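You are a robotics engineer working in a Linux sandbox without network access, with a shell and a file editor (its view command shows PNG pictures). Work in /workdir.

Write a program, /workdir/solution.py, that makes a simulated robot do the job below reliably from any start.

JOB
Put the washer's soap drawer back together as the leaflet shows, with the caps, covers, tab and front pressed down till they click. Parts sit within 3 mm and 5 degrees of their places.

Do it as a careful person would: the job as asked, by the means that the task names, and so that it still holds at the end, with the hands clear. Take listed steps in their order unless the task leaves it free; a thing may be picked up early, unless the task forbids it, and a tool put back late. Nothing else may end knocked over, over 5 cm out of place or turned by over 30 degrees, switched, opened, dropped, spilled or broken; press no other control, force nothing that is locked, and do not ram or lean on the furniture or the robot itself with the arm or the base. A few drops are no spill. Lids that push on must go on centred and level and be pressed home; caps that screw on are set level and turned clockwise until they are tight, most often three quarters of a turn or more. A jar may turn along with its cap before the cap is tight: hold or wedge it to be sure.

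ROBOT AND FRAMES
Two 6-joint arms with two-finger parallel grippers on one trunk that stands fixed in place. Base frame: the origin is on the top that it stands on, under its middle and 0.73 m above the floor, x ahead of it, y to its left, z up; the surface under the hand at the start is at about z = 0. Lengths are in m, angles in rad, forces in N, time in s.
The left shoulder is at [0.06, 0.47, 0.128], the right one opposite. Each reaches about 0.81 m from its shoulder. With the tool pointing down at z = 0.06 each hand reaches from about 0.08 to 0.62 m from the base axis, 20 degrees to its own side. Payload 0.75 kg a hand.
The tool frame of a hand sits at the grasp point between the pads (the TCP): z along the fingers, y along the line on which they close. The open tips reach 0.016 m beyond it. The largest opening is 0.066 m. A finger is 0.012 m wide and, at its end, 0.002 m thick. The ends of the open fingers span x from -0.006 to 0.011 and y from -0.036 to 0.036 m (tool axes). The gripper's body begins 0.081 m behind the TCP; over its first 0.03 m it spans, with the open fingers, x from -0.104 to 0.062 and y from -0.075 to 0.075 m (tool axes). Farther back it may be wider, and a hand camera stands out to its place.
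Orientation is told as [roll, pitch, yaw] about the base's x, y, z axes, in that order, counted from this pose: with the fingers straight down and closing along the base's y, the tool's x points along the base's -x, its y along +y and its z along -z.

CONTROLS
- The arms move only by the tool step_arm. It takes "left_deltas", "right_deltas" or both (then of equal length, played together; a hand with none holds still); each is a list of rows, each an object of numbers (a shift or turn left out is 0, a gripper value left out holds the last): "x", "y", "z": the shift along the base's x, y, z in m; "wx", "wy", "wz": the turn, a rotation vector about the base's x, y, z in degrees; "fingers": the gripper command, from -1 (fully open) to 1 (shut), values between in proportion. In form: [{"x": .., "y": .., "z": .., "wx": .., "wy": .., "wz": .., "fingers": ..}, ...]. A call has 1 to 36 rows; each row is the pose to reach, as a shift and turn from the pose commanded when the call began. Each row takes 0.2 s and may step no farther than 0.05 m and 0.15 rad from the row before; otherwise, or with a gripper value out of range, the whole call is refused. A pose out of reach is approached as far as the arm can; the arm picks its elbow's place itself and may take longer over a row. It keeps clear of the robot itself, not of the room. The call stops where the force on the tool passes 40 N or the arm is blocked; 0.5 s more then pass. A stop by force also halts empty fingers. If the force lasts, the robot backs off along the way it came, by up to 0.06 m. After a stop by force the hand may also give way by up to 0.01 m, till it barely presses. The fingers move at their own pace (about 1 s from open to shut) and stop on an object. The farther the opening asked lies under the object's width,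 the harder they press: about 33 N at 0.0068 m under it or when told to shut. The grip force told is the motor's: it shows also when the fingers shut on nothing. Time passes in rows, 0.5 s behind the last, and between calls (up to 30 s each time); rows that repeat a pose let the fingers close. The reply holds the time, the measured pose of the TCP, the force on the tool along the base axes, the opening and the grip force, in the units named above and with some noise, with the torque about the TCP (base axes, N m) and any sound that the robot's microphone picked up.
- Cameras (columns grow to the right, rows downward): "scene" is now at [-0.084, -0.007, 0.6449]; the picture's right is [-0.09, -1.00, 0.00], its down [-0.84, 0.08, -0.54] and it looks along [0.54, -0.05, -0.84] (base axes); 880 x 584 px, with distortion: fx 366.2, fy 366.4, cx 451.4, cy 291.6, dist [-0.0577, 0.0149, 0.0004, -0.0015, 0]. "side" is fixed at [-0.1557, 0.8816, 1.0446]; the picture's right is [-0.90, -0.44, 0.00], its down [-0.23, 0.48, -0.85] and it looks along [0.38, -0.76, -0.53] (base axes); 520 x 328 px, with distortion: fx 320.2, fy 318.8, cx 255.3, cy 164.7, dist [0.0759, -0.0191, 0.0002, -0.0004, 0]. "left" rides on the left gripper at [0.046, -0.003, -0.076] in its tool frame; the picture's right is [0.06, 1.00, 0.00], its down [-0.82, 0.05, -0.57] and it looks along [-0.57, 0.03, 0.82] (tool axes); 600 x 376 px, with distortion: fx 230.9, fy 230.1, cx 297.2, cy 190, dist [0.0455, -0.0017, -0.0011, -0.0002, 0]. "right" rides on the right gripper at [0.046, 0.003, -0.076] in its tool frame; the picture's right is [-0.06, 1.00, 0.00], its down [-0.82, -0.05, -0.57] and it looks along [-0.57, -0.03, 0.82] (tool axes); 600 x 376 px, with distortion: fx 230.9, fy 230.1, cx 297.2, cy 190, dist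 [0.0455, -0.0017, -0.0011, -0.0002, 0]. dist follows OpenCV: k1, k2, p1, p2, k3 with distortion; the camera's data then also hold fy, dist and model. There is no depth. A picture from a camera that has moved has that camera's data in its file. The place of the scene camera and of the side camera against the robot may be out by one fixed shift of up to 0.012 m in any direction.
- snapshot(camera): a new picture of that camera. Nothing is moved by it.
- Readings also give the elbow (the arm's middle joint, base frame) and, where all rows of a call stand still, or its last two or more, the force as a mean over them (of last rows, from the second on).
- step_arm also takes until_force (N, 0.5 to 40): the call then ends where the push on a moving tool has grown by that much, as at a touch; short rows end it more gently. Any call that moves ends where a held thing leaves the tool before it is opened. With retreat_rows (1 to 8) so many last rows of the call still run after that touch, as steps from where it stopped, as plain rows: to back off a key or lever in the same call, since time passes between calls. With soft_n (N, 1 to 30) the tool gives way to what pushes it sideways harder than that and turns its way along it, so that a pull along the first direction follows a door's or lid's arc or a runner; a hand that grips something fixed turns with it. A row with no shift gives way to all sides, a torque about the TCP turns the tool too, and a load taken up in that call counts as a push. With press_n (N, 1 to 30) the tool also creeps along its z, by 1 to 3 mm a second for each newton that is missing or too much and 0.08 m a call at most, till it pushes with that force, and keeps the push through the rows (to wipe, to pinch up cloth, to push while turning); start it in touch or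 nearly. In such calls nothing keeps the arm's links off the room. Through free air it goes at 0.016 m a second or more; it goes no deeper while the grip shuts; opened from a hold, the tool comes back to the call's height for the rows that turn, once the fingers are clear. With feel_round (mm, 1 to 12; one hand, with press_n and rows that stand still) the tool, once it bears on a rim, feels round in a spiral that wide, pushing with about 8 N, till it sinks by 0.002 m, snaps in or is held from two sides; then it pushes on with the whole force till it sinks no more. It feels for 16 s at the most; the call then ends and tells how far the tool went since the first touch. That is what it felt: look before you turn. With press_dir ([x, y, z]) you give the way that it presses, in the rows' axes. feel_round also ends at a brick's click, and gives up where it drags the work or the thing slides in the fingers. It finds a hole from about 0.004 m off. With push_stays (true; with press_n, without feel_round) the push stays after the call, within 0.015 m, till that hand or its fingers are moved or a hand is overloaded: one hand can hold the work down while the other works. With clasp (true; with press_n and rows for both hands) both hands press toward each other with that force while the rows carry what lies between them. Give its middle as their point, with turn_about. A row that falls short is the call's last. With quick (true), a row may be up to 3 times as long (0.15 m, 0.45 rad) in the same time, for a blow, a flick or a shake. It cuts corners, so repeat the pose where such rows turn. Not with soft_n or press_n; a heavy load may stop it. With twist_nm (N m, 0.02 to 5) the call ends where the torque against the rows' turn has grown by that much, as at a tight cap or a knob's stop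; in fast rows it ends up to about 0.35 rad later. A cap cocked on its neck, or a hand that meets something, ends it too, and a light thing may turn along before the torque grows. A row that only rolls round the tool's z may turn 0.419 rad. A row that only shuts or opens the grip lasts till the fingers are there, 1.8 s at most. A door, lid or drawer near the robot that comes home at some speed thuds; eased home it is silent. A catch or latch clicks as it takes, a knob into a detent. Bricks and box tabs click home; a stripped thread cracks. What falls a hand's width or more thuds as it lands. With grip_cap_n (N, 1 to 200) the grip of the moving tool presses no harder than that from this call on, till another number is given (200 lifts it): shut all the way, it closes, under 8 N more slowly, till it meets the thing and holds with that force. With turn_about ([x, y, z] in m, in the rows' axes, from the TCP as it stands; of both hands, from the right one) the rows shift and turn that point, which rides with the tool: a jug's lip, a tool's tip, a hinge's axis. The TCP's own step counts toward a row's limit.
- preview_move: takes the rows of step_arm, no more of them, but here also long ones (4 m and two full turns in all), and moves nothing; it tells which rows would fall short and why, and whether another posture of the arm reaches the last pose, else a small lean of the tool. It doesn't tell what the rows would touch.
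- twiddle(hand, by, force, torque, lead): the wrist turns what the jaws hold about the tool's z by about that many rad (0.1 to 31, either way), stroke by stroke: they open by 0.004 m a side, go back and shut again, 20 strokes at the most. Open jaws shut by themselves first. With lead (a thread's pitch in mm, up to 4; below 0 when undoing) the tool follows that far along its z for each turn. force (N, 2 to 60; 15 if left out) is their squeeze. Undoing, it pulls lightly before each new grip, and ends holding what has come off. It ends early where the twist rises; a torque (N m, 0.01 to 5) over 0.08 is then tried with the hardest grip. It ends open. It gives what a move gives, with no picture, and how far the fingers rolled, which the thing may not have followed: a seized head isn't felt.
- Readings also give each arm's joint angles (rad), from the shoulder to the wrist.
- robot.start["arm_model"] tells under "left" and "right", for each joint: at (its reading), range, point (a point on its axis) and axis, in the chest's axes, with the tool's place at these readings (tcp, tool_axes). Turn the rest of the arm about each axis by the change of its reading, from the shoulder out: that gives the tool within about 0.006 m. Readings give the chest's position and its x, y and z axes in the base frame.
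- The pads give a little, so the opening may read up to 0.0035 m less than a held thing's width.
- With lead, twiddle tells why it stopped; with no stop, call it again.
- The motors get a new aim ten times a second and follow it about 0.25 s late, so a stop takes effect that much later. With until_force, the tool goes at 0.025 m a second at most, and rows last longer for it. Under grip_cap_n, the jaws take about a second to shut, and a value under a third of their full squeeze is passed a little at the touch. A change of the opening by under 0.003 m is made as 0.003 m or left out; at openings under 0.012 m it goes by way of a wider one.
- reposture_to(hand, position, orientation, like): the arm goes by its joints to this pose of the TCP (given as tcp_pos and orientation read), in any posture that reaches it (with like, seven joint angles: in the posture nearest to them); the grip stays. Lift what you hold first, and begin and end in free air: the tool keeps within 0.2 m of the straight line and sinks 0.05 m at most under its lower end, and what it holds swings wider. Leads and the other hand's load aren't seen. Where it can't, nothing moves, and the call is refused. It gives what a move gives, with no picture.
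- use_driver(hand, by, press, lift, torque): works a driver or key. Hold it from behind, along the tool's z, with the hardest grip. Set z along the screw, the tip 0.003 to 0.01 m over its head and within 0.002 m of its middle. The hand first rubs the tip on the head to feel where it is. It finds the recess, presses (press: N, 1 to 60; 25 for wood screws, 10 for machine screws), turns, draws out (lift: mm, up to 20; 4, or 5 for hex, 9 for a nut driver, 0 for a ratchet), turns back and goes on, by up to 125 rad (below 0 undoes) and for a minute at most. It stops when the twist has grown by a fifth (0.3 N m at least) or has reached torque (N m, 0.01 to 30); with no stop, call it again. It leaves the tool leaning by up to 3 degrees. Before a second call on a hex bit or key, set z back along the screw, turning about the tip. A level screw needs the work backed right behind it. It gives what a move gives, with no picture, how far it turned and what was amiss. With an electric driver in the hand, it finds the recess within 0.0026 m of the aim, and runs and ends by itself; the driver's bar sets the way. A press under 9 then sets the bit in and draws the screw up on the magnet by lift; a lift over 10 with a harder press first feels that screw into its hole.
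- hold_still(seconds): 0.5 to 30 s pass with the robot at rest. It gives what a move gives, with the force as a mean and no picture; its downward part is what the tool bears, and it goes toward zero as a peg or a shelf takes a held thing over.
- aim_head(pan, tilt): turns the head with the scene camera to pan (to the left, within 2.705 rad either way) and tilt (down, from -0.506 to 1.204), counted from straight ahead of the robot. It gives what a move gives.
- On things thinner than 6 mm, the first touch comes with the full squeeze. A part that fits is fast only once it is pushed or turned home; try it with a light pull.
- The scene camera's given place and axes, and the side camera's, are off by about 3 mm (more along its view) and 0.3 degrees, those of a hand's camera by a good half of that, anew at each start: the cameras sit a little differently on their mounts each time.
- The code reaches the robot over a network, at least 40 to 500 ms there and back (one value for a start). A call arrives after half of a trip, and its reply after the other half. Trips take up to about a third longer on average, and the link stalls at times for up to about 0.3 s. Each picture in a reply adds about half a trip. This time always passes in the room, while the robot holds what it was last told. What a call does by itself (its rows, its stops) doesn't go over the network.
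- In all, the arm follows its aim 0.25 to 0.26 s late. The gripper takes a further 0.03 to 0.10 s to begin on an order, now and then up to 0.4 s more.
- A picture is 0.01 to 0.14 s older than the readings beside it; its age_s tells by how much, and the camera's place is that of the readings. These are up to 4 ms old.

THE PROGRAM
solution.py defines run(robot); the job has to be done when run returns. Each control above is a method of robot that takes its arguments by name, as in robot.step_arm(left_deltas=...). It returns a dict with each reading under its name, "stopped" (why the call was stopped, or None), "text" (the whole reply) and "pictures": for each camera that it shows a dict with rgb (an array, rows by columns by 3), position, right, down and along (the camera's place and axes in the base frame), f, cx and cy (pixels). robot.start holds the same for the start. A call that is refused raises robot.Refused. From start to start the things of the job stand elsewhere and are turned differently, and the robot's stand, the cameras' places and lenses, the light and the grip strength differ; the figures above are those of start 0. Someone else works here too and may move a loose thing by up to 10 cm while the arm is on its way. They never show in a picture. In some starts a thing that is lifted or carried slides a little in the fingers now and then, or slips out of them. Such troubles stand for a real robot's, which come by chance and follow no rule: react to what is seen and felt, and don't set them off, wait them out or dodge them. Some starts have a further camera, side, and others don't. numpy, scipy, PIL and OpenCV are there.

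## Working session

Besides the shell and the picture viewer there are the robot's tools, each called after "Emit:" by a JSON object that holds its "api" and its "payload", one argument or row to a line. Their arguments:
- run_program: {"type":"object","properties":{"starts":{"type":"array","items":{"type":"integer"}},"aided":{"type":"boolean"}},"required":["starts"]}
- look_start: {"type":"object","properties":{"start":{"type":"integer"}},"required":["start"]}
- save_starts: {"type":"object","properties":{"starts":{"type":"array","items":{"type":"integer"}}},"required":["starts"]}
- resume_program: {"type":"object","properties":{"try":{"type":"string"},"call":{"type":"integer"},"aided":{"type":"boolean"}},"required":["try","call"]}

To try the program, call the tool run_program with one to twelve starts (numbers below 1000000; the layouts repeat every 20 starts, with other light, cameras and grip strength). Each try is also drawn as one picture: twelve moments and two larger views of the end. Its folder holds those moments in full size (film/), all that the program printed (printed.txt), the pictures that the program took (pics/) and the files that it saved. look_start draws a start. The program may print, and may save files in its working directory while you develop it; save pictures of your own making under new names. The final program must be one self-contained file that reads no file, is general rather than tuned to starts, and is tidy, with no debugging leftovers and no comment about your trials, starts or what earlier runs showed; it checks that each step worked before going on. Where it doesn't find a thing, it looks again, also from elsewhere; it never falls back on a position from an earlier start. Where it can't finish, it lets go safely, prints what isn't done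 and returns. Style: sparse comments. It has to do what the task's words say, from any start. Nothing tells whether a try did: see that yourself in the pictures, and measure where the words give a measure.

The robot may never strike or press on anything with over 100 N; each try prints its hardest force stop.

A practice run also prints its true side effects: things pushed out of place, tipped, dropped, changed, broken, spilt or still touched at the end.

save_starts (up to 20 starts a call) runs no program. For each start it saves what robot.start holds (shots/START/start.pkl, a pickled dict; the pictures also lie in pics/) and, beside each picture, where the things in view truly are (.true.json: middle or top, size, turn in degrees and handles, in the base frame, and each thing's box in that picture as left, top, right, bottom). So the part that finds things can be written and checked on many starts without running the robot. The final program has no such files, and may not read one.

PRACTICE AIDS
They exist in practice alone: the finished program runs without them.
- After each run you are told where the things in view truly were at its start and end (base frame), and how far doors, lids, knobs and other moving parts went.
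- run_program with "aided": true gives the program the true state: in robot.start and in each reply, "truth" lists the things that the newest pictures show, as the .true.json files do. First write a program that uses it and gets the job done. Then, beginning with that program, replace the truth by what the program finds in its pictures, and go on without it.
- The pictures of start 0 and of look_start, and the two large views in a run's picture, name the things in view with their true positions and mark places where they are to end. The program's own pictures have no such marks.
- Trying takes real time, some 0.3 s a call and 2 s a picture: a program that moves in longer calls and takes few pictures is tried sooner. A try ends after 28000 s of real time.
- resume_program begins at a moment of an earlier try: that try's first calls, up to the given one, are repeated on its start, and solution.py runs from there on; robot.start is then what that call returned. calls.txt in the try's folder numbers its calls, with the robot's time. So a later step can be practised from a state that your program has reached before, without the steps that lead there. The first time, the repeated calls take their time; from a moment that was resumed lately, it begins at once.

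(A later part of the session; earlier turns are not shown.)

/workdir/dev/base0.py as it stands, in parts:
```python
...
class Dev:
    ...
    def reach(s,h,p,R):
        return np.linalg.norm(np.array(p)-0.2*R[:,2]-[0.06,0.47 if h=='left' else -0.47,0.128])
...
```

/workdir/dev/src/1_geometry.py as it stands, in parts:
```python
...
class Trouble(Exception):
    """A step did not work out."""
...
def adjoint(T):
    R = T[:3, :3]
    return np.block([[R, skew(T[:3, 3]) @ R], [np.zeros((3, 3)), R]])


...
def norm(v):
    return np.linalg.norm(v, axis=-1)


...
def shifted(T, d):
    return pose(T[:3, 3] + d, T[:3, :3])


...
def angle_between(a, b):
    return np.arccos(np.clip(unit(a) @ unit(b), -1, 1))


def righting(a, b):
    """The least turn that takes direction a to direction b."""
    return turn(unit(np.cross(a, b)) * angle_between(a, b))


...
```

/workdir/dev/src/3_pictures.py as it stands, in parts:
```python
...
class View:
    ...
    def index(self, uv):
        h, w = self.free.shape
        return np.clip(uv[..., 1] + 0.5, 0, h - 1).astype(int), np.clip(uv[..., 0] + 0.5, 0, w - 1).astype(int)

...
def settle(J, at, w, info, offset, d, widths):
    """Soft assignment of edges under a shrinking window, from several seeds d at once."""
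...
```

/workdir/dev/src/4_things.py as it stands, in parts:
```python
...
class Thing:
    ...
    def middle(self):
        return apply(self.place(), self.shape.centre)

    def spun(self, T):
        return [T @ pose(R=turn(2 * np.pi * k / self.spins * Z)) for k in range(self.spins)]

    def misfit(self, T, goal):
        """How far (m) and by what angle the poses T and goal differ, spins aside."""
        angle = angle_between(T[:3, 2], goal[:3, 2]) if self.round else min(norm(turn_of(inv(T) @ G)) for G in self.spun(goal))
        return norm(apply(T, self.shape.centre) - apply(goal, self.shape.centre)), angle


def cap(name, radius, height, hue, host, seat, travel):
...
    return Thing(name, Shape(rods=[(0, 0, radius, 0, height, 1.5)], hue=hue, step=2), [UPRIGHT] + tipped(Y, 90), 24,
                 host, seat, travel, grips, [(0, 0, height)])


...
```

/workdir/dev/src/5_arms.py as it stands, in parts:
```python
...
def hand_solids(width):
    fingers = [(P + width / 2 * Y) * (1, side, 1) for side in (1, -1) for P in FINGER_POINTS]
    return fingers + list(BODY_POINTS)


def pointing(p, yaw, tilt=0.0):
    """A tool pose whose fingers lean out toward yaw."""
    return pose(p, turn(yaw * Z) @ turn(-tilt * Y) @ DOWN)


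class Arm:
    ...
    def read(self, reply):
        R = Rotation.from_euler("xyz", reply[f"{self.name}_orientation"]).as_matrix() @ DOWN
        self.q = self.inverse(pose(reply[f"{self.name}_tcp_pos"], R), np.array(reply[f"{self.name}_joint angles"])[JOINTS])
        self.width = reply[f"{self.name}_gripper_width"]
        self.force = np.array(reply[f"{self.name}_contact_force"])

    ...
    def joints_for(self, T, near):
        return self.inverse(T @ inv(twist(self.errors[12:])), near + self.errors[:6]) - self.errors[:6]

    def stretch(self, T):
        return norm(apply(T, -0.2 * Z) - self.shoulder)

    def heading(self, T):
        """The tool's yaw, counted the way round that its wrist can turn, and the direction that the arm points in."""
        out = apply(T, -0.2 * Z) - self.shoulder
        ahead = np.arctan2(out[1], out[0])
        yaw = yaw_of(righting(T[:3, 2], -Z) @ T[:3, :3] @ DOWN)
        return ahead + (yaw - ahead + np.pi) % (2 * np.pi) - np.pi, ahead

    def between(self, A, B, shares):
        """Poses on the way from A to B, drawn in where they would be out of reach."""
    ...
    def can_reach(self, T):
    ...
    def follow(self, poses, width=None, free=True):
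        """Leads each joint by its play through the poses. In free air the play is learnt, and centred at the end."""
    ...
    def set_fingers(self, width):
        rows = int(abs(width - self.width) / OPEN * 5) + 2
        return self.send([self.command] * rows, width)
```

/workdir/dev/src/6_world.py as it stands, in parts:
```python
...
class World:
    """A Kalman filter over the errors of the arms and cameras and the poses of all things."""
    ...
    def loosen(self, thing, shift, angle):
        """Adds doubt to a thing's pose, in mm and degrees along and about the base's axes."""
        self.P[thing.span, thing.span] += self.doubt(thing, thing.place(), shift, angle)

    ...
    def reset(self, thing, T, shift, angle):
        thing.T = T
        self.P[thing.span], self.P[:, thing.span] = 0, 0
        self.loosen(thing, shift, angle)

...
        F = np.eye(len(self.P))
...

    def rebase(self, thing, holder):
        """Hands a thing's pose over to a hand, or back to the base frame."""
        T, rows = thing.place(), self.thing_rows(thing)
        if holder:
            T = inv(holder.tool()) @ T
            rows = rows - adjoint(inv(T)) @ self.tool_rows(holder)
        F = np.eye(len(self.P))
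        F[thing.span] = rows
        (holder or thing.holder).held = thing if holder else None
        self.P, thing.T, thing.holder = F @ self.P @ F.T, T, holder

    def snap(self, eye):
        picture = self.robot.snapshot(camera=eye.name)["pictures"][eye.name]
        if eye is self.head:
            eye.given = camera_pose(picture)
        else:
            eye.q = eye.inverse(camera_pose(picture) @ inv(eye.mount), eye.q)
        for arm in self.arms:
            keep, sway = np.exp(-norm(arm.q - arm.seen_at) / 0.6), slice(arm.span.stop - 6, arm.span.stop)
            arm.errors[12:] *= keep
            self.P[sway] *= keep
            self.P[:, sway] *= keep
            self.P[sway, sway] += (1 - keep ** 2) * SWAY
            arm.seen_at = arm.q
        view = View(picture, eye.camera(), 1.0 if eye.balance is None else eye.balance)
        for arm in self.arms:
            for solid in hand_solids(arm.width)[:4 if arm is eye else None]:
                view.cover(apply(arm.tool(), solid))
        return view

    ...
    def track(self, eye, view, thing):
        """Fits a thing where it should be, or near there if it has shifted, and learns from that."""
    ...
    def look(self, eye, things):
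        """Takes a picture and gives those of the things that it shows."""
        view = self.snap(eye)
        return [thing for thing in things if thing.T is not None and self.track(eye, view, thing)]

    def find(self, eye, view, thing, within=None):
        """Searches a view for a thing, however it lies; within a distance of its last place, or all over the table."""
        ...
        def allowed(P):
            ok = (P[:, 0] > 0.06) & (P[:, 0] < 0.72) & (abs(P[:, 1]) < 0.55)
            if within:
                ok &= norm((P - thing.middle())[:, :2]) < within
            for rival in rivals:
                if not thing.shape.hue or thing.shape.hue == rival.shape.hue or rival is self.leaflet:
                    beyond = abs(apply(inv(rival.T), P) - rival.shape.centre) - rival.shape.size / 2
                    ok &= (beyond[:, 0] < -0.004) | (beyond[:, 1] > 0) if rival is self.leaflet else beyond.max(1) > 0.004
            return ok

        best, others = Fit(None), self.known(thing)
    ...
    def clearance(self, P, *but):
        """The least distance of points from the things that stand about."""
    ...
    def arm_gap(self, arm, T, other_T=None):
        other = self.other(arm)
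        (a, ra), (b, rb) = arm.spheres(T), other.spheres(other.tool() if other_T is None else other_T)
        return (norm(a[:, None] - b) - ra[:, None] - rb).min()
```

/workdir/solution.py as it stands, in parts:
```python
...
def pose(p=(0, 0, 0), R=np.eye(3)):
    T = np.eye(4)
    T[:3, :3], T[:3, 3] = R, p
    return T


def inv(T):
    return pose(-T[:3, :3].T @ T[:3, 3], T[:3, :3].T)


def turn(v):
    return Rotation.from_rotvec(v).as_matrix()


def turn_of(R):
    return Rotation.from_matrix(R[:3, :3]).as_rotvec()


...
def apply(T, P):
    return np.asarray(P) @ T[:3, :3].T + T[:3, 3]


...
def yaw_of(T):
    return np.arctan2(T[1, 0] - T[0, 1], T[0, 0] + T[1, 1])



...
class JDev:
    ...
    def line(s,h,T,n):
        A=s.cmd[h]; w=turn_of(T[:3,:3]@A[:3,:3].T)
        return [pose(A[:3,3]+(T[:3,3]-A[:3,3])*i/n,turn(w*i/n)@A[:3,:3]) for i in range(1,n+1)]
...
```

```bash
cd /workdir/dev/src; python3 - <<'E'
s=open('4_things.py').read()
s=s.replace("""    grips = [((0, 0, height - 13), turn(a * DEG * Z) @ Y, 2 * radius, 0) for a in range(0, 180, 15)]
""","""    grips = [((0, 0, height - 13), Y, 2 * radius, 0)]
""")
open('4_things.py','w').write(s)
s=open('6_world.py').read()
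s=s.replace('''    def rebase(self, thing, holder):''','''    def rename(self, thing, T):
        """Swaps a thing's pose for one that looks alike."""
        F = np.eye(len(self.P))
        F[thing.span, thing.span] = adjoint(inv(T) @ thing.T)
        self.P, thing.T = F @ self.P @ F.T, T

    def rebase(self, thing, holder):''')
open('6_world.py','w').write(s)
E
cat > 7_plans.py <<'E'
# ---------------------------------------------------------------- plans

GAP = 0.006  # between a finger and the thing that it is about to grip


def backed(T, distance):
    return T @ pose(-distance * Z)


def lowest(thing, T):
    return apply(T, thing.shape.points)[:, 2].min()


def seat_of(thing):
    return thing.host.T @ thing.seat


def lean(T):
    return angle_between(T[:3, 2], -Z)


class Move:
    """An arm takes a thing at pose start, holds it at pose hold in its tool frame, and brings it to goal."""

    def __init__(self, arm, hold, width, start, goal, cost):
        self.arm, self.hold, self.width, self.start, self.goal, self.cost = arm, hold, width, start, goal, cost
        self.seats = False


class Planner:
    def __init__(self, world):
        self.world = world

    def strain(self, arm, T):
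        yaw, ahead = arm.heading(T)
        return (lean(T) / (20 * DEG)) ** 2 + 0.4 * ((yaw - ahead) / (90 * DEG)) ** 2 + 0.4 * (arm.stretch(T) > 0.57)

    def fits(self, arm, T, width, floor, rise, *but):
        """Whether the hand has room at T and on its way there, and can rise from there."""
        if lean(T) > 62 * DEG or max(arm.stretch(T), arm.stretch(shifted(T, rise * Z))) > 0.584:
            return False
        for back in (0, 0.015, 0.03):
            hand = apply(backed(T, back), np.vstack(hand_solids(width)))
            if hand[:, 2].min() < floor + 0.002 or self.world.clearance(hand, *but) < 0.0015:
                return False
        return arm.can_reach(T) and arm.can_reach(shifted(T, rise * Z))

    def best_spin(self, arm, thing, T, hold, width, rise):
        """The easiest of the poses like T at which the hand can hold the thing, with its cost."""
        floor, tool = lowest(thing, T), inv(hold)
        options = [(self.strain(arm, S @ tool), k, S) for k, S in enumerate(thing.spun(T))
                   if (S @ tool)[2, 2] < -0.46 and arm.stretch(S @ tool) < 0.584]
        for cost, _, S in sorted(options):
            if self.fits(arm, S @ tool, width + 2 * GAP, floor, rise, thing):
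                return cost, S
        return np.inf, None

    def holds(self, thing):
        for (point, axis, width, cost), side, tilt in itertools.product(thing.grips, (1, -1), range(-120, 121, 8)):
            if side < 0 and thing.round:
                continue
            y = side * axis
            z = turn(tilt * DEG * y) @ -Z
            R = np.c_[np.cross(y, z), y, z]
            tool = pose(point - R @ PAD, R)
            if thing.shape.distance(apply(tool, np.vstack(hand_solids(width + 0.004)))).min() > 0.001:
                yield inv(tool), width, cost

    def best_move(self, thing, start, goal, rise, most=np.inf):
        """The easiest way for one hand to bring a thing from start to goal."""
        options, best = [], None
        for hold, width, cost in self.holds(thing):
            least = [min(lean(S @ inv(hold)) for S in thing.spun(T)[::max(1, thing.spins // 8)]) for T in (start, goal)]
            if max(least) < 66 * DEG:
                options.append((cost + (0.5 * least[0] ** 2 + least[1] ** 2) / (20 * DEG) ** 2, len(options), hold, width, cost))
        for (bound, _, hold, width, cost), arm in itertools.product(sorted(options), self.world.arms):
            if bound > most:
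                break
            there, end = self.best_spin(arm, thing, goal, hold, width, rise)
            here, begin = self.best_spin(arm, thing, start, hold, width, 0.04) if cost + there < most else (np.inf, None)
            if cost + 0.5 * here + there < most:
                most = cost + 0.5 * here + there
                best = Move(arm, hold, width, begin, end, most)
        return best

    def to_seat(self, thing, start, most=np.inf):
        seat = seat_of(thing)
        move = self.best_move(thing, start, seat, max(thing.travel + 0.01, 0.068 - seat[2, 3]), most)
        if move:
            move.seats = True
        return move

    def spare_places(self, thing, R):
        """Free places for a thing turned by R on the table before the tub, which both hands reach."""
        tub = self.world.tub.T
        for x, y in ((-0.205, 0.05), (-0.205, -0.02), (-0.205, 0.12), (-0.215, -0.09), (-0.215, 0.19)):
            T = pose(apply(tub, (x, y, 0)) - R @ thing.shape.centre, R)
            T = shifted(T, -lowest(thing, T) * Z)
            if self.world.clearance(apply(T, thing.shape.points[::3]), thing) > 0.02:
                yield T

    def by_table(self, thing, start):
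        """A move that stands a thing up on the table, from where it can be seated."""
        ahead = yaw_of(self.world.tub.T)
        for yaw in (0,) if thing.round else (0, 90, -90, 45, -45, 180, 135, -135):
            for place in itertools.islice(self.spare_places(thing, turn((ahead + yaw * DEG) * Z)), 2):
                move = self.best_move(thing, start, place, 0.03)
                if move and self.to_seat(thing, place):
                    return move

    def plan(self, thing):
        """The next move toward a thing's seat: straight there, by way of the table, or first turned round on it."""
        move = self.to_seat(thing, thing.T, 2.5)
        if not move and thing.stands and (thing.T[2, 2] < 0.9 or not self.to_seat(thing, thing.T, 4) or thing.middle()[0] > 0):
            move = self.by_table(thing, thing.T)
        move = move or self.to_seat(thing, thing.T)
        for yaw in () if move else (90, -90, 45, -45, 135, -135, 180, 0):
            for place in itertools.islice(self.spare_places(thing, turn(yaw * DEG * Z) @ thing.T[:3, :3]), 1):
                onward = self.by_table(thing, place) if thing.stands else self.to_seat(thing, place)
                move = onward and self.best_move(thing, thing.T, place, 0.03)
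                if move:
                    return move
        if not move:
            raise Trouble(f"no hand can take the {thing.name} as it lies")
        return move

    def viewpoint(self, arm, point, distances, cost, other_T=None):
        """A tool pose from which the hand's camera looks at a point; cost rates yaw, tilt and distance."""
        hand, lens = np.vstack(hand_solids(OPEN)), arm.mount[:3, 3]
        options = itertools.product(np.arange(-180, 180, 15) * DEG, np.arange(0, 50, 12) * DEG, distances)
        for yaw, tilt, distance in sorted(options, key=lambda option: cost(*option)):
            T = pointing((0, 0, 0), yaw, tilt)
            T = shifted(T, point - apply(T, lens + distance * turn(-19 * DEG * Y) @ Z))
            if arm.stretch(T) < 0.575 and apply(T, hand)[:, 2].min() > 0.06 and self.world.clearance(apply(T, hand)) > 0.025:
                if (other_T is None or self.world.arm_gap(arm, T, other_T) > 0.03) and arm.can_reach(T):
                    return T

    def over(self, arm, point, distance=0.17, yaw=0.0, tilt=0.0):
        return self.viewpoint(arm, point, distance + np.array([0, 0.03, 0.06, 0.1]),
                              lambda y, t, d: 1 - np.cos(y - yaw) + 3 * (t - tilt) ** 2 + 6 * d)

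    def beside(self, arm, point, worker_T):
        """A view across that of the working hand."""
        other = self.world.other(arm).heading(worker_T)[0]
        return self.viewpoint(arm, point, (0.15, 0.175, 0.2, 0.23, 0.27),
                              lambda y, t, d: 2 * np.cos(y - other) ** 2 + 4 * (t - 0.6) ** 2 + 12 * d, worker_T)

    def fingertip(self, point, *but):
        """The arm and tool pose that put shut fingers on a point from above."""
        options = []
        for arm, yaw, tilt in itertools.product(self.world.arms, range(-180, 180, 15), (0, 8, 16, 24)):
            T = pointing((0, 0, 0), yaw * DEG, tilt * DEG)
            T = shifted(T, point - apply(T, TIP))
            options.append((self.strain(arm, T) + tilt / 8, len(options), arm, T))
        for _, _, arm, T in sorted(options):
            if self.fits(arm, shifted(T, 0.003 * Z), 0, 0, 0.025, *but):
                return arm, T
        raise Trouble("no hand has room to press")

    def route(self, arm, B, width):
        """Poses that lead to B, rising as far as is needed to clear all things."""
        A, load = arm.tool(), np.vstack(hand_solids(width))
        if arm.held:
            load = np.vstack([load, apply(arm.held.T, arm.held.shape.points[::5])])

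        def room(T):
            P = apply(T, load)
            return min(self.world.clearance(P), P[:, 2].min() - 0.018)

        low, high = sorted((A[2, 3], B[2, 3]))
        for top in np.r_[low, np.arange(high, 0.36, 0.015)]:
            up, over = (shifted(T, max(top - T[2, 3], 0) * Z) for T in (A, B))
            n = int(norm(A[:3, 3] - B[:3, 3]) / 0.012 + abs(arm.heading(A)[0] - arm.heading(B)[0]) / 0.12) + 3
            if all(room(T) > 0.012 for T in arm.between(up, over, np.linspace(0, 1, n))):
                legs = [(P, Q) for P, Q in ((A, up), (up, over), (over, B)) if abs(P - Q).max() > 1e-6]
                return [T for P, Q in legs for T in arm.line(P, Q, 0.025 if Q is B and P[2, 3] > B[2, 3] else 0.04)]
        raise Trouble(f"the {arm.name} hand finds no way")


E
cat > 8_job.py <<'E'
# ---------------------------------------------------------------- the job

class Job:
    def __init__(self, robot):
        self.robot, self.world = robot, World(robot)
        self.planner, self.arms, self.tub = Planner(self.world), self.world.arms, self.world.tub

    def travel(self, arm, T, width=None):
        world, other = self.world, self.world.other(arm)
        poses = self.planner.route(arm, T, arm.width if width is None else max(width, arm.width))
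        if T is not arm.rest and min(world.arm_gap(arm, step) for step in poses[::-2]) < 0.015:
            self.park(other)
        arm.follow(poses or [T], width)
        if arm.stopped:
            raise Trouble(f"the {arm.name} hand was stopped on its way")

    def park(self, *arms):
        for arm in arms:
            if norm(arm.tool()[:3, 3] - arm.rest[:3, 3]) > 0.03:
                self.travel(arm, arm.rest)

    def survey(self):
        """Finds all things from the head, then learns each arm's errors from views of the tub."""
        world, head = self.world, self.world.head
        self.robot.aim_head(pan=-0.1, tilt=0.95)
        for arm in self.arms:
            arm.move(arm.rest, OPEN)
        view = world.snap(head)
        if not world.find(head, view, self.tub):
            raise Trouble("the tub is not in sight")
        view = world.snap(head)
        for thing in sorted(world.things[1:], key=lambda t: (t is not world.leaflet, not t.shape.hue)):
            world.find(head, view, thing)
        for arm in self.arms:
            for yaw, tilt in ((50, 12), (0, 12), (85, 36)):
                self.travel(arm, self.planner.over(arm, apply(self.tub.T, (-0.03, 0, 0.05)), 0.2, -arm.side * yaw * DEG, tilt * DEG))
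                world.look(arm, [self.tub])
            self.park(arm)
        world.look(head, world.things)

    def locate(self, thing):
        """Looks for a thing that is not where it was thought to be."""
        world = self.world
        self.park(*self.arms)
        view = world.snap(world.head)
        if not world.find(world.head, view, thing):
            raise Trouble(f"the {thing.name} is not in sight")

    def approach(self, thing):
        """Plans a move and brings its hand before the thing, until the hand's camera bears the plan out."""
        world = self.world
        if thing.T is None:
            self.locate(thing)
        for _ in range(5):
            move = self.planner.plan(thing)
            arm = move.arm
            world.rename(thing, move.start)
            self.travel(arm, arm.between(*[backed(move.start @ inv(move.hold), 0.055)] * 2, [1])[0], OPEN)
            view = world.snap(arm)
            if not (world.track(arm, view, thing) or world.find(arm, view, thing, 0.13)):
                self.locate(thing)
                continue
            shift, angle = thing.misfit(thing.T, move.start)
            if shift < 0.012 and angle < 10 * DEG:
                world.rename(thing, min(thing.spun(thing.T), key=lambda T: norm(turn_of(inv(T) @ move.start))))
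                return move
        raise Trouble(f"the {thing.name} could not be made out")

    def pick(self, thing, move):
        world, arm = self.world, move.arm
        arm.move(backed(thing.T @ inv(move.hold), 0.024), move.width + 2 * GAP, 0.02)
        arm.settle(backed(thing.T @ inv(move.hold), 0.024), 0.0012)
        if not world.look(arm, [thing]):
            raise Trouble(f"the {thing.name} is gone")
        arm.settle(backed(thing.T @ inv(move.hold), 0.024), 0.0015)
        grasp = thing.T @ inv(move.hold)
        arm.move(grasp, step=0.01)
        if norm(arm.tool()[:3, 3] - grasp[:3, 3]) > 0.005:
            raise Trouble(f"the hand did not get round the {thing.name}")
        arm.settle(grasp, 0.0008)
        arm.set_fingers(0)
        if not -0.0045 < arm.width - move.width < 0.003:
            raise Trouble(f"the hand missed the {thing.name}")
        world.rebase(thing, arm)
        world.loosen(thing, 0.7, 1.5)
        arm.move(shifted(arm.tool(), 0.035 * Z), step=0.012)
        self.check_hold(arm, thing, move)

    def check_hold(self, arm, thing, move):
        if arm.width < move.width - 0.006 or not self.world.look(arm, [thing]):
            raise Trouble(f"the {thing.name} has slipped")

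    def let_go(self, arm, width):
        thing = arm.held
        self.world.rebase(thing, None)
        self.world.loosen(thing, 1, 2)
        arm.set_fingers(width + 2 * GAP - 0.002)
        arm.move(backed(arm.tool(), 0.04), step=0.015)

    def set_down(self, thing, move):
        arm = move.arm
        self.travel(arm, shifted(move.goal @ inv(thing.T), 0.032 * Z))
        self.check_hold(arm, thing, move)
        arm.move(shifted(move.goal @ inv(thing.T), 0.005 * Z), step=0.015)
        arm.move(shifted(move.goal @ inv(thing.T), -0.0015 * Z), step=0.004, free=False)
        self.let_go(arm, move.width)
        self.world.reset(thing, pose(thing.T[:3, 3] * (1, 1, 0) + move.goal[2, 3] * Z,
                                     righting(thing.T[:3, :3] @ move.goal[2, :3], Z) @ thing.T[:3, :3]), (2, 2, 0.3), (0.3, 0.3, 3))

    def insert(self, thing, move):
        world, arm, watcher = self.world, move.arm, self.world.other(move.arm)
        spin = inv(seat_of(thing)) @ move.goal
        spin = pose(R=spin[:3, :3])

        def tool_at(height):
            return seat_of(thing) @ pose(height * Z) @ spin @ inv(thing.T)

        def height():
            return (inv(seat_of(thing)) @ thing.place())[2, 3]

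        hover = thing.travel + 0.008
        self.travel(arm, tool_at(hover + 0.004))
        aside = self.planner.beside(watcher, apply(seat_of(thing), (0, 0, hover + 0.01)), arm.tool())
        if aside is not None:
            self.travel(watcher, aside, OPEN)
        for _ in range(4):
            world.loosen(self.tub, (0.2, 0.2, 0), (0, 0, 0.1))
            seen = [world.look(eye, [self.tub, thing]) for eye in (watcher, arm)]
            if arm.width < move.width - 0.006 or thing not in seen[0] + seen[1]:
                raise Trouble(f"the {thing.name} has slipped")
            off = inv(tool_at(hover)) @ arm.tool()
            arm.settle(tool_at(hover), 0.0008, thing.T[:3, 3])
            if norm(off[:3, 3]) < 0.002 and norm(turn_of(off)) < 1.2 * DEG:
                break
        arm.settle(tool_at(thing.travel + 0.003), 0.0003, thing.T[:3, 3])
        for goal in np.r_[thing.travel - 0.003, np.arange(thing.travel - 0.012, 0, -0.012), -0.002]:
            arm.move(tool_at(goal), step=0.004, free=False)
            if height() > goal + 0.003:
                break
        self.let_go(arm, move.width)
        thing.seated = True
        world.look(watcher, [self.tub, thing])

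    def press(self, thing):
        world = self.world
        for point in thing.presses:
            arm, T = self.planner.fingertip(apply(thing.T, point), thing)
            self.travel(arm, shifted(T, 0.02 * Z), 0)
            arm.settle(shifted(T, 0.004 * Z), 0.0008)
            for depth in np.arange(0.004, 0.045, 0.005):
                text = arm.follow([shifted(T, -depth * Z)], free=False)
                if "click" in text or arm.stopped or norm(arm.force) > 30:
                    break
            arm.move(shifted(T, 0.03 * Z), step=0.015, free=False)
            world.look(world.other(arm), [self.tub, thing])

    def fit_part(self, thing):
        for _ in range(4):
            move = self.approach(thing)
            self.pick(thing, move)
            if move.seats:
                self.insert(thing, move)
                self.press(thing)
                thing.done = True
                return
            self.set_down(thing, move)

    def run(self):
        self.survey()
        for thing in self.world.parts:
            self.fit_part(thing)
        self.park(*self.arms)


def run(robot):
    Job(robot).run()
E
cd ..; cat > debug.py <<'E'

# ======================================================== development only
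import pickle, time, traceback, sys
np.set_printoptions(precision=1, suppress=True, linewidth=220)
LOG = dict(calls=[], views=[])
CFG = {}
class Recorder:
    def __init__(s, robot): s.robot, s.start, s.Refused, s.truth, s.t = robot, robot.start, robot.Refused, {}, 0; s.note(robot.start)
    def note(s, r):
        s.t = r.get('t', s.t)
        if r.get('truth') and r.get('pictures'): s.truth = r['truth']
    def __getattr__(s, name):
        def call(**kw):
            r = getattr(s.robot, name)(**kw); s.note(r)
            LOG['calls'].append((name, kw, {k: ({c: {a: b for a, b in p.items() if a != 'rgb'} for c, p in v.items()} if k == 'pictures' else v) for k, v in r.items()}))
            extra = [l for l in r['text'].split('\n') if name != 'snapshot' and not l.startswith(('left_', 'right_', 'chest', 'head', 't:', 'stops so', 'truth')) and 'joints allow' not in l]
            if extra: say('  ROBOT', extra)
            return r
        return call
def say(*a): print(f'[{len(LOG["calls"])} {REC.t:.0f}s]', *a)
KEY = {'tub': 'tub', 'leaflet': 'leaflet', 'liquid': 'cup', 'release': 'tab', 'front': 'panel', 'long': 'long', 'short': 'short', 'softener': 'softener', 'bleach': 'bleach', 'right': 'gate', 'left': 'gate'}
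def truth_err(w, thing):
    tub = [t for t in REC.truth if 'tub' in t['name']]
    c = [t for t in REC.truth if KEY[thing.name.split()[0]] in t['name']]
    if not c: return ''
    e = min((thing.middle() - t['centre'] for t in c), key=norm)
    return f'err {e * 1000}'
def rel(thing):
    if thing.host is None or thing.host.T is None or thing.T is None: return ''
    D = inv(seat_of(thing)) @ thing.place(); D = min(thing.spun(D), key=lambda T: norm(turn_of(T)))
    return f'seat {D[:3,3]*1000} {turn_of(D)/DEG}' if norm(D[:2, 3]) < 0.02 else f'at {thing.middle()*1000} up {thing.place()[2,2]:.2f} yaw {yaw_of(thing.place())/DEG:.0f}'
def wrap(cls, name, after=None, before=None):
    f = getattr(cls, name)
    def g(*a, **k):
        if before: before(*a, **k)
        r = f(*a, **k)
        if after: after(r, *a, **k)
        return r
    setattr(cls, name, g)
_fit = fit; FITS = []
def fit(*a, **k):
    r = _fit(*a, **k); FITS.append(r); return r
def after_track(r, w, eye, view, thing):
    a, b = FITS[-2:]
    sd = np.sqrt(np.diag(w.P)[thing.span])
    say(' ', 'track', eye.name, thing.name, 'ok' if r else 'FAIL', f'{a.count}/{a.share:.2f}/{a.support:.0f} {b.count}/{b.share:.2f}/{b.support:.0f}', 'JUMP' if b.support > 1.1 * a.support + 1 else '', rel(thing) if thing.host else thing.middle() * 1000, truth_err(w, thing))
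    LOG['views'].append(dict(call=SNAP[0], cam=eye.name, T=view.T.copy(), thing=thing.name, ok=r, places={t.name: t.place() for t in w.things if t.T is not None}, hands=[(a.name, a.tool(), a.width) for a in w.arms], balance=eye.balance))
SNAP = [0]
def after_snap(r, w, eye): SNAP[0] = len(LOG['calls'])
wrap(World, 'track', after_track); wrap(World, 'snap', after_snap)
wrap(World, 'find', lambda r, w, eye, view, thing, within=None: r or say('  find FAILED', eye.name, thing.name))
def after_plan(m, p, thing):
    a, b = m.start @ inv(m.hold), m.goal @ inv(m.hold)
    say('PLAN', thing.name, m.arm.name, 'seat' if m.seats else 'table', f'cost {m.cost:.1f} pick yaw {m.arm.heading(a)[0]/DEG:.0f} lean {lean(a)/DEG:.0f}; goal yaw {m.arm.heading(b)[0]/DEG:.0f} lean {lean(b)/DEG:.0f} cpu {time.process_time():.0f}')
wrap(Planner, 'plan', after_plan)
def after_follow(r, arm, poses, width=None, free=True):
    T = arm.tool(); e = T[:3, 3] - poses[-1][:3, 3]
    if CFG.get('moves', 1) or not free: say('   ', 'move' if free else 'PUSH', arm.name, len(poses), T[:3, 3] * 1000, 'miss', e * 1000, f'{norm(turn_of(inv(T) @ poses[-1]))/DEG:.1f}deg', 'F', arm.force, f'w {arm.width*1000:.1f}', rel(arm.held) if arm.held and not free else '')
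wrap(Arm, 'follow', after_follow)
wrap(Arm, 'set_fingers', lambda r, arm, w: say('    fingers', arm.name, f'{w*1000:.0f} -> {arm.width*1000:.1f}'))
for n in ('pick', 'set_down', 'insert', 'press', 'locate'):
    if hasattr(Job, n): wrap(Job, n, before=lambda j, thing, *a, n=n, **k: say(n.upper(), thing.name))
wrap(Trouble, '__init__', lambda r, s, *a: say('TROUBLE', *a))
def main(job): job.run()
def run(robot):
    global REC, JOB
    REC = Recorder(robot); LOG['start'] = robot.start
    try:
        JOB = Job(REC); main(JOB)
    except Exception: traceback.print_exc(file=sys.stdout)
    finally:
        say('END cpu', time.process_time())
        if not getattr(robot, 'replay', False): pickle.dump(LOG, open('log.pkl', 'wb'))
E
cat > build.sh <<'E'
#!/bin/bash
# build.sh [extra.py ...] : development build; build.sh final : the program alone
cd /workdir/dev
if [ "$1" = final ]; then cat src/[1-9]_*.py > ../solution.py; else cat src/[1-9]_*.py debug.py "$@" > ../solution.py; fi
python3 -m py_compile ../solution.py && wc -l ../solution.py
E
chmod +x build.sh; cat > t11.py <<'E'
# offline: find everything in the start picture, then plan
import sys,pickle,glob,time
exec(''.join(open(f).read() for f in sorted(glob.glob('/workdir/dev/src/[1-9]_*.py'))+['/workdir/dev/debug.py']))
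import json
class Fake:
    Refused=Exception
    def __init__(s,n):
        s.start=pickle.load(open(f'/workdir/shots/{n}/start.pkl','rb'))
        s.tr=[x for x in json.load(open(f'/workdir/shots/{n}/pics/000_scene.true.json')).values() if isinstance(x,list)][0]
    def snapshot(s,camera): return dict(pictures={camera:s.start['pictures'][camera]},truth=s.tr,text='')
for n in map(int,sys.argv[1].split(',')):
    print('START',n); REC=Recorder(Fake(n)); job=Job(REC); w=job.world; h=w.head
    w.find(h,w.snap(h),w.tub); view=w.snap(h)
    for thing in sorted(w.things[1:], key=lambda t: (t is not w.leaflet, not t.shape.hue)): w.find(h,view,thing)
    if len(sys.argv)>2:
      for a in w.arms: a.q=a.joints_for(a.rest,a.q)
      for t in w.parts:
        for k in range(3):
            try: m=job.planner.plan(t)
            except Trouble: break
            t.T=m.goal
            if m.seats:
                hov=shifted(m.goal,(t.travel+.01)*Z)@inv(m.hold); o=w.other(m.arm); V=job.planner.beside(o,apply(m.goal,(0,0,t.travel+.018)),hov)
                print('   watcher',None if V is None else (V[:3,3]*1000,round(o.heading(V)[0]/DEG),round(lean(V)/DEG)),[(a.name,round(a.heading(T)[0]/DEG),round(lean(T)/DEG)) for a,T in(job.planner.fingertip(apply(t.T,p),t) for p in t.presses)])
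                break
    print('cpu',time.process_time())
E
python3 t11.py 3 plan
```

```text
START 3
[1 0s]   track scene tub ok 1503/0.87/428 1502/0.87/428  [377.7 -68.8  29. ] err [ 2.7 -3.8 -0. ]
[2 0s]   track scene leaflet ok 69/0.72/21 66/0.69/20  [613.5 -80.4 134.8] err [-15.5   0.6   1.8]
[2 0s]   track scene long cap (bleach) ok 55/1.00/14 55/1.00/14  at [296.4 176.1  24.1] up 1.00 yaw -22 err [ 7.4 -1.9 -4.9]
[2 0s]   track scene long cap (softener) ok 55/1.00/14 55/1.00/14  at [294.  236.8  24.5] up 1.00 yaw 135 err [ 7.  -1.2 -4.5]
[2 0s]   track scene softener cover ok 175/0.94/50 176/0.94/50  at [411.5 131.5  18.7] up 1.00 yaw 2 err [ 7.5 -3.5 -2.3]
[2 0s]   track scene bleach cover ok 192/0.96/54 192/0.96/54  at [409.  228.3  18.2] up 1.00 yaw 3 err [ 9.  -2.7 -2.8]
[2 0s]   track scene right gate ok 87/0.83/22 87/0.83/22  at [ 354.3 -388.9   39.3] up 1.00 yaw 179 err [ 7.3 -9.9 -4.7]
[2 0s]   track scene left gate ok 89/0.86/22 87/0.85/22  at [ 403.1 -389.4   37.7] up 1.00 yaw -1 err [ 9.1 -9.4 -6.3]
[2 0s]   track scene release tab ok 68/0.99/17 67/0.97/17  at [ 294.9 -388.2   18.2] up 1.00 yaw -180 err [ 5.9 -9.2 -5.8]
[2 0s]   find FAILED scene short cap
[2 0s]   track scene liquid cup ok 54/1.00/16 54/1.00/16  at [703.3 499.6  28.5] up -0.09 yaw -27 err [376.3 763.6 -16.5]
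[2 0s]   track scene front panel ok 232/0.93/61 233/0.93/61  at [ 461.1 -331.    46.6] up 1.00 yaw -1 err [ 5.1 -6.  -2.4]
[2 0s] PLAN long cap (bleach) left table cost 0.0 pick yaw -52 lean 0; goal yaw -75 lean 0 cpu 31
[2 0s] PLAN long cap (bleach) right seat cost 0.1 pick yaw 75 lean 0; goal yaw -0 lean 0 cpu 31
   watcher (array([351.6,  56.7, 132.9]), -90, 48) [('right', 60, 0)]
[2 0s] PLAN long cap (softener) left table cost 0.0 pick yaw -45 lean 0; goal yaw -75 lean 0 cpu 32
[2 0s] PLAN long cap (softener) right seat cost 0.1 pick yaw 75 lean 0; goal yaw -0 lean 0 cpu 32
   watcher (array([381.5,  -3.8, 132.9]), -90, 48) [('right', 45, 0)]
[2 0s] PLAN softener cover left table cost 0.3 pick yaw 2 lean 3; goal yaw -0 lean 0 cpu 32
[2 0s] PLAN softener cover right seat cost 0.3 pick yaw -0 lean 0; goal yaw -0 lean 0 cpu 33
   watcher (array([376.3,  -8.8, 149.9]), -105, 48) [('right', 45, 0)]
[2 0s] PLAN bleach cover left table cost 0.3 pick yaw 3 lean 3; goal yaw -0 lean 0 cpu 33
[2 0s] PLAN bleach cover right seat cost 0.3 pick yaw -0 lean 0; goal yaw -0 lean 0 cpu 33
   watcher (array([361.5,  51.6, 149.9]), -105, 48) [('right', 60, 0)]
[2 0s] PLAN right gate right seat cost 0.3 pick yaw 89 lean 4; goal yaw 90 lean 0 cpu 33
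   watcher (array([339. , -93.5, 149.9]), -15, 48) []
[2 0s] PLAN left gate right seat cost 2.4 pick yaw 90 lean 24; goal yaw 90 lean 24 cpu 33
   watcher (array([311.1,  -4.9, 149.9]), 0, 48) []
[2 0s] TROUBLE no hand can take the liquid cup as it lies
[2 0s] PLAN release tab right seat cost 0.4 pick yaw 0 lean 8; goal yaw -0 lean 8 cpu 45
   watcher (array([449.5,  56.4, 146.5]), -90, 48) [('right', 45, 8)]Traceback (most recent call last):
  File "/workdir/dev/t11.py", line 19, in <module>
    try: m=job.planner.plan(t)
           ~~~~~~~~~~~~~~~~^^^
  File "<string>", line 1325, in g
  File "<string>", line 1047, in plan
  File "<string>", line 1022, in to_seat
  File "<string>", line 1007, in best_move
  File "<string>", line 490, in spun
ValueError: matmul: Input operand 0 does not have enough dimensions (has 0, gufunc core with signature (n?,k),(k,m?)->(n?,m?) requires 1)
```

```bash
cd /workdir/dev; python3 - <<'E'
s=open('src/6_world.py').read()
old=s[s.index("                    beyond = abs(apply(inv(rival.T), P)"):s.index("            return ok\n")]
s=s.replace(old,"""                    Q = apply(inv(rival.T), P) - rival.shape.centre
                    if rival is self.leaflet:
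                        Q[:, 0] = np.minimum(Q[:, 0], 0)
                    ok &= (abs(Q) - rival.shape.size / 2).max(1) > 0.004
""")
open('src/6_world.py','w').write(s)
s=open('src/7_plans.py').read()
s=s.replace("def viewpoint(self, arm, point, distances, cost, other_T=None):","def viewpoint(self, arm, point, distances, cost, other_poses=()):")
s=s.replace("if (other_T is None or self.world.arm_gap(arm, T, other_T) > 0.03) and arm.can_reach(T):","if all(self.world.arm_gap(arm, T, other) > 0.022 for other in other_poses) and arm.can_reach(T):")
s=s.replace("def beside(self, arm, point, worker_T):","def beside(self, arm, point, worker_poses):").replace("heading(worker_T)[0]","heading(worker_poses[0])[0]").replace("12 * d, worker_T)","12 * d, worker_poses)")
open('src/7_plans.py','w').write(s)
s=open('src/8_job.py').read()
s=s.replace("(0, 0, hover + 0.01)), arm.tool())","(0, 0, hover + 0.01)), (arm.tool(), tool_at(0)))")
open('src/8_job.py','w').write(s)
s=open('t11.py').read()
s=s.replace("(0,0,t.travel+.018)),hov)","(0,0,t.travel+.018)),(hov,m.goal@inv(m.hold)))")
open('t11.py','w').write(s)
E
python3 t11.py 3 plan | tail -22 | cut -c1-200; ./build.sh
```

```text
[2 0s] PLAN long cap (softener) left table cost 0.0 pick yaw -45 lean 0; goal yaw -75 lean 0 cpu 29
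[2 0s] PLAN long cap (softener) right seat cost 0.1 pick yaw 75 lean 0; goal yaw -0 lean 0 cpu 29
   watcher (array([381.5,  -3.8, 132.9]), -90, 48) [('right', 45, 0)]
[2 0s] PLAN softener cover left table cost 0.3 pick yaw 2 lean 3; goal yaw -0 lean 0 cpu 29
[2 0s] PLAN softener cover right seat cost 0.3 pick yaw -0 lean 0; goal yaw -0 lean 0 cpu 29
   watcher (array([344.1,  -3.7, 149.9]), -90, 48) [('right', 45, 0)]
[2 0s] PLAN bleach cover left table cost 0.3 pick yaw 3 lean 3; goal yaw -0 lean 0 cpu 30
[2 0s] PLAN bleach cover right seat cost 0.3 pick yaw -0 lean 0; goal yaw -0 lean 0 cpu 30
   watcher (array([329.2,  56.7, 149.9]), -90, 48) [('right', 60, 0)]
[2 0s] PLAN right gate right seat cost 0.3 pick yaw 89 lean 4; goal yaw 90 lean 0 cpu 30
   watcher (array([352.3, -63.7, 149.9]), -30, 48) []
[2 0s] PLAN left gate right seat cost 2.4 pick yaw 90 lean 24; goal yaw 90 lean 24 cpu 30
   watcher (array([311.1,  -4.9, 149.9]), 0, 48) []
[2 0s] PLAN liquid cup right seat cost 0.4 pick yaw -1 lean 8; goal yaw -0 lean 8 cpu 30
   watcher (array([300.7,  96.2, 174.3]), -75, 36) []
[2 0s] PLAN release tab right seat cost 0.4 pick yaw 0 lean 8; goal yaw -0 lean 8 cpu 30
   watcher (array([449.5,  56.4, 146.5]), -90, 48) [('right', 45, 8)]
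[2 0s] PLAN short cap left seat cost 0.0 pick yaw -53 lean 1; goal yaw -60 lean 0 cpu 31
   watcher (array([195.1, -80. , 174.9]), 30, 36) [('right', 60, 0)]
[2 0s] PLAN front panel right seat cost 0.2 pick yaw 89 lean 1; goal yaw 90 lean 0 cpu 31
   watcher (array([134.3, -64.9, 113.9]), 0, 48) [('right', 60, 0)]
cpu 30.812933482
1364 ../solution.py
```

Emit:
{"api": "run_program", "payload": {
  "starts": [3,7],
  "aided": true
}}

```text
start 3: the program ran to its end; ended at 206 s after 88 calls; force stops 0; side effects: soap siphon is still touched; picture: runs/007_start3/film.png
truly, at the start (base frame, m): soap drawer tub middle [0.375, -0.065, 0.029], turned -90.0 degrees; flow gate middle [0.394, -0.38, 0.044], turned -91.0 degrees; flow gate middle [0.347, -0.379, 0.044], turned -91.0 degrees; liquid soap cup middle [0.327, -0.264, 0.045], turned -91.0 degrees; long siphon cap middle [0.287, 0.238, 0.029], turned -88.0 degrees; bleach cover middle [0.4, 0.231, 0.021], turned -88.0 degrees; long siphon cap middle [0.289, 0.178, 0.029], turned -88.0 degrees; softener cover middle [0.404, 0.135, 0.021], turned -88.0 degrees; short siphon cap middle [0.292, 0.118, 0.026], turned -88.0 degrees; release tab middle [0.289, -0.379, 0.024], turned -91.0 degrees; drawer front panel middle [0.456, -0.325, 0.049], turned -91.0 degrees; small drying mat middle [0.367, 0.181, 0.004], turned -88.0 degrees; ribbed drying mat middle [0.371, -0.325, 0.012], turned -91.0 degrees; soap drawer leaflet middle [0.629, -0.081, 0.133], turned -93.0 degrees
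truly, at the end (base frame, m): soap drawer tub middle [0.332, -0.037, 0.029], turned -80.0 degrees; flow gate middle [0.394, -0.38, 0.044], turned -91.0 degrees; flow gate middle [0.347, -0.379, 0.044], turned -91.0 degrees; liquid soap cup middle [0.327, -0.264, 0.045], turned -91.0 degrees; long siphon cap middle [0.287, 0.238, 0.029], turned -88.0 degrees; bleach cover middle [0.4, 0.231, 0.021], turned -88.0 degrees; long siphon cap middle [0.345, -0.064, 0.079], turned 154.0 degrees; softener cover middle [0.404, 0.135, 0.021], turned -88.0 degrees; short siphon cap middle [0.292, 0.118, 0.026], turned -88.0 degrees; release tab middle [0.289, -0.379, 0.024], turned -91.0 degrees; drawer front panel middle [0.456, -0.325, 0.049], turned -91.0 degrees; small drying mat middle [0.367, 0.181, 0.004], turned -88.0 degrees; ribbed drying mat middle [0.371, -0.325, 0.012], turned -91.0 degrees; soap drawer leaflet middle [0.629, -0.081, 0.133], turned -93.0 degrees
-0.2  6.1] 0.7deg F [-1.3 -3.7 20.6] w 17.4 
[77 192s]     move right 2 [352.7 -69.7  94.9] miss [3.2 0.  6. ] 0.8deg F [-0.7 -1.9 25.5] w 17.4 
[78 194s]     move right 2 [352.4 -69.   90.4] miss [2.9 0.7 1.5] 0.6deg F [-0.6 -1.1 19.8] w 17.3 
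[79 194s]   track left tub FAIL 98/0.09/34 487/0.48/138 JUMP [377.4 -69.3  29. ] err [ 45.4 -32.3  -0. ]
[79 194s]   track left long cap (bleach) ok 13/0.41/4 24/1.00/6 JUMP seat [ 4.  -1.6 52.8] [-0.5 -1.6 -0.2] err [ 3.2 -6.6 -2.2]
[80 194s]   track right tub FAIL 47/0.09/19 68/0.12/23 JUMP [377.4 -69.2  29. ] err [ 45.4 -32.2  -0. ]
[80 194s]   track right long cap (bleach) ok 28/1.00/7 28/1.00/7  seat [ 2.8  0.1 53.4] [ 0.2  3.2 -0.2] err [ 3.8 -5.1 -1.6]
[81 196s]     move right 2 [351.4 -69.9  89.9] miss [ 3.6 -0.4  6.8] 1.4deg F [-0.1 -2.3 23.9] w 17.3 
[82 198s]     move right 2 [351.4 -69.4  89.7] miss [3.7 0.1 6.7] 0.9deg F [-0.7 -3.2 25.5] w 17.3 
[83 200s]     move right 2 [351.5 -69.   88.4] miss [3.8 0.5 5.3] 0.8deg F [ 0.4 -2.8 28.3] w 17.3 
[84 202s]     move right 2 [351.5 -68.9  87.5] miss [3.8 0.6 4.4] 0.9deg F [ 2.1 -1.5 29.6] w 17.3 
[85 204s]     move right 2 [348.6 -69.5  78.5] miss [ 0.8  0.  -4.6] 0.2deg F [ 2.1  0.3 22.3] w 17.3 
[86 205s]     move right 2 [348.1 -69.6  78.6] miss [ 0.4 -0.1 -4.5] 0.4deg F [ 1.5  1.5 22.3] w 17.3 
[87 205s]   track left tub FAIL 92/0.08/37 472/0.48/139 JUMP [377.4 -69.2  29. ] err [ 45.4 -32.2  -0. ]
[87 205s]   track left long cap (bleach) FAIL 8/0.47/2 9/0.50/3  seat [ 0.2 -0.2 41.5] [-0.2  0.2 -0.2] err [  3.1  -5.3 -13.5]
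[88 205s]   track right tub FAIL 54/0.11/19 57/0.11/19  [377.4 -69.2  29. ] err [ 45.4 -32.2  -0. ]
[88 205s]   track right long cap (bleach) FAIL 1/0.04/0 12/0.48/3 JUMP seat [ 0.1 -0.6 41.7] [-0.3  0.1 -0.2] err [  2.9  -5.7 -13.3]
[88 205s] TROUBLE the long cap (bleach) has slipped
Traceback (most recent call last):
  File "solution.py", line 1360, in run
    JOB = Job(REC); main(JOB)
                    ~~~~^^^^^
  File "solution.py", line 1355, in main
    def main(job): job.run()
                   ~~~~~~~^^
  File "solution.py", line 1286, in run
    self.fit_part(thing)
    ~~~~~~~~~~~~~^^^^^^^
  File "solution.py", line 1277, in fit_part
    self.insert(thing, move)
    ~~~~~~~~~~~^^^^^^^^^^^^^
  File "solution.py", line 1327, in g
    r = f(*a, **k)
  File "solution.py", line 1245, in insert
    raise Trouble(f"the {thing.name} has slipped")
<run_path>.Trouble: the long cap (bleach) has slipped
[88 205s] END cpu 34.870570197

start 7: the program ran to its end; ended at 616 s after 299 calls; force stops 0; side effects: none; picture: runs/007_start7/film.png
truly, at the start (base frame, m): soap drawer tub middle [0.375, -0.065, 0.029], turned -90.0 degrees; flow gate middle [0.393, -0.38, 0.044], turned -90.0 degrees; flow gate middle [0.346, -0.38, 0.044], turned -90.0 degrees; liquid soap cup middle [0.325, -0.265, 0.045], turned -90.0 degrees; long siphon cap middle [0.292, 0.245, 0.029], turned -90.0 degrees; bleach cover middle [0.405, 0.233, 0.021], turned -90.0 degrees; long siphon cap middle [0.292, 0.185, 0.029], turned -90.0 degrees; softener cover middle [0.405, 0.137, 0.021], turned -90.0 degrees; short siphon cap middle [0.292, 0.125, 0.026], turned -90.0 degrees; release tab middle [0.288, -0.38, 0.024], turned -90.0 degrees; drawer front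 panel middle [0.454, -0.325, 0.049], turned -90.0 degrees; small drying mat middle [0.37, 0.185, 0.004], turned -90.0 degrees; ribbed drying mat middle [0.37, -0.325, 0.012], turned -90.0 degrees; soap drawer leaflet middle [0.618, -0.081, 0.133], turned -91.0 degrees
truly, at the end (base frame, m): soap drawer tub middle [0.374, -0.066, 0.029], turned -90.0 degrees; flow gate middle [0.393, -0.38, 0.044], turned -90.0 degrees; flow gate middle [0.346, -0.38, 0.044], turned -90.0 degrees; liquid soap cup middle [0.325, -0.265, 0.045], turned -90.0 degrees; long siphon cap middle [0.374, -0.126, 0.027], turned 158.0 degrees; bleach cover middle [0.197, -0.018, 0.013], turned -91.0 degrees; long siphon cap middle [0.345, -0.066, 0.027], turned 161.0 degrees; softener cover middle [0.336, -0.126, 0.064], turned -90.0 degrees; short siphon cap middle [0.292, 0.125, 0.026], turned -90.0 degrees; drawer front panel middle [0.454, -0.325, 0.049], turned -90.0 degrees; small drying mat middle [0.37, 0.185, 0.004], turned -90.0 degrees; ribbed drying mat middle [0.37, -0.325, 0.012], turned -90.0 degrees; soap drawer leaflet middle [0.618, -0.081, 0.133], turned -91.0 degrees
yaw -1 lean 0 cpu 41
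[283 587s]     move left 18 [331.3 469.8 198.1] miss [ 1.3 -0.2  8.1] 1.0deg F [ 0.2  0.  -0.8] w 21.8 
[284 592s]     move right 17 [175.  -17.9  78.6] miss [-6.  -1.8 -4.9] 1.0deg F [-1.7 -1.9 -1.3] w 66.0 
[285 592s]   track right bleach cover ok 117/1.00/32 117/1.00/32  at [168.7 -17.9  13. ] up 1.00 yaw -1 err [ 1.7 -1.9 -0. ]
[285 592s] PICK bleach cover
[286 594s]     move right 3 [176.  -15.2  50.7] miss [-4.2  3.  -1.8] 1.0deg F [ 1.3  2.  -0.3] w 23.8 
[287 596s]     move right 2 [178.  -17.1  50.8] miss [-2.1  1.1 -1.7] 0.6deg F [ 0.   1.7 -0.2] w 23.8 
[288 598s]     move right 2 [178.4 -17.8  51.3] miss [-1.8  0.3 -1.1] 0.5deg F [0.2 1.9 0. ] w 23.8 
[289 600s]     move right 2 [180.2 -17.3  53.3] miss [0.  0.9 0.8] 0.7deg F [ 0.1  1.  -0.1] w 23.8 
[290 601s]     move right 2 [181.  -18.4  53. ] miss [ 0.8 -0.3  0.5] 0.3deg F [-0.3 -0.5  0. ] w 23.8 
[291 601s]   track right bleach cover ok 74/1.00/19 72/1.00/19  at [168.7 -17.8  13. ] up 1.00 yaw -1 err [ 1.7 -1.8 -0. ]
[292 604s]     move right 4 [179.5 -19.6  26.3] miss [-0.7 -1.6 -2.2] 0.2deg F [-0.4 -0.8 -0.1] w 23.8 
[293 606s]     move right 2 [181.7 -19.   26.8] miss [ 1.5 -0.9 -1.7] 0.4deg F [-0.2  1.7 -0.3] w 23.8 
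[294 608s]     move right 2 [175.6 -17.1  28.4] miss [-4.5  0.9 -0.1] 0.5deg F [ 0.   0.  -0.5] w 23.8 
[295 609s]     move right 2 [182.5 -19.4  28.2] miss [ 2.4 -1.4 -0.3] 0.6deg F [-0.6 -0.8 -0.3] w 23.8 
[296 611s]     move right 2 [178.3 -18.1  28.4] miss [-1.9 -0.  -0. ] 0.4deg F [-0.4 -0.9 -0.5] w 23.8 
[297 613s]     move right 2 [180.8 -18.4  28.6] miss [ 0.6 -0.4  0.2] 0.2deg F [-0.2  1.3 -0.5] w 23.8 
[298 614s]     move right 1 [179.1 -17.2  28.6] miss [-1.1  0.8  0.2] 0.4deg F [-0.1  0.  -0.2] w 23.8 
[299 616s]     fingers right 0 -> 0.0
[299 616s] TROUBLE the hand missed the bleach cover
Traceback (most recent call last):
  File "solution.py", line 1360, in run
    JOB = Job(REC); main(JOB)
                    ~~~~^^^^^
  File "solution.py", line 1355, in main
    def main(job): job.run()
                   ~~~~~~~^^
  File "solution.py", line 1286, in run
    self.fit_part(thing)
    ~~~~~~~~~~~~~^^^^^^^
  File "solution.py", line 1275, in fit_part
    self.pick(thing, move)
    ~~~~~~~~~^^^^^^^^^^^^^
  File "solution.py", line 1327, in g
    r = f(*a, **k)
  File "solution.py", line 1198, in pick
    raise Trouble(f"the hand missed the {thing.name}")
<run_path>.Trouble: the hand missed the bleach cover
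[299 616s] END cpu 41.246605879
```

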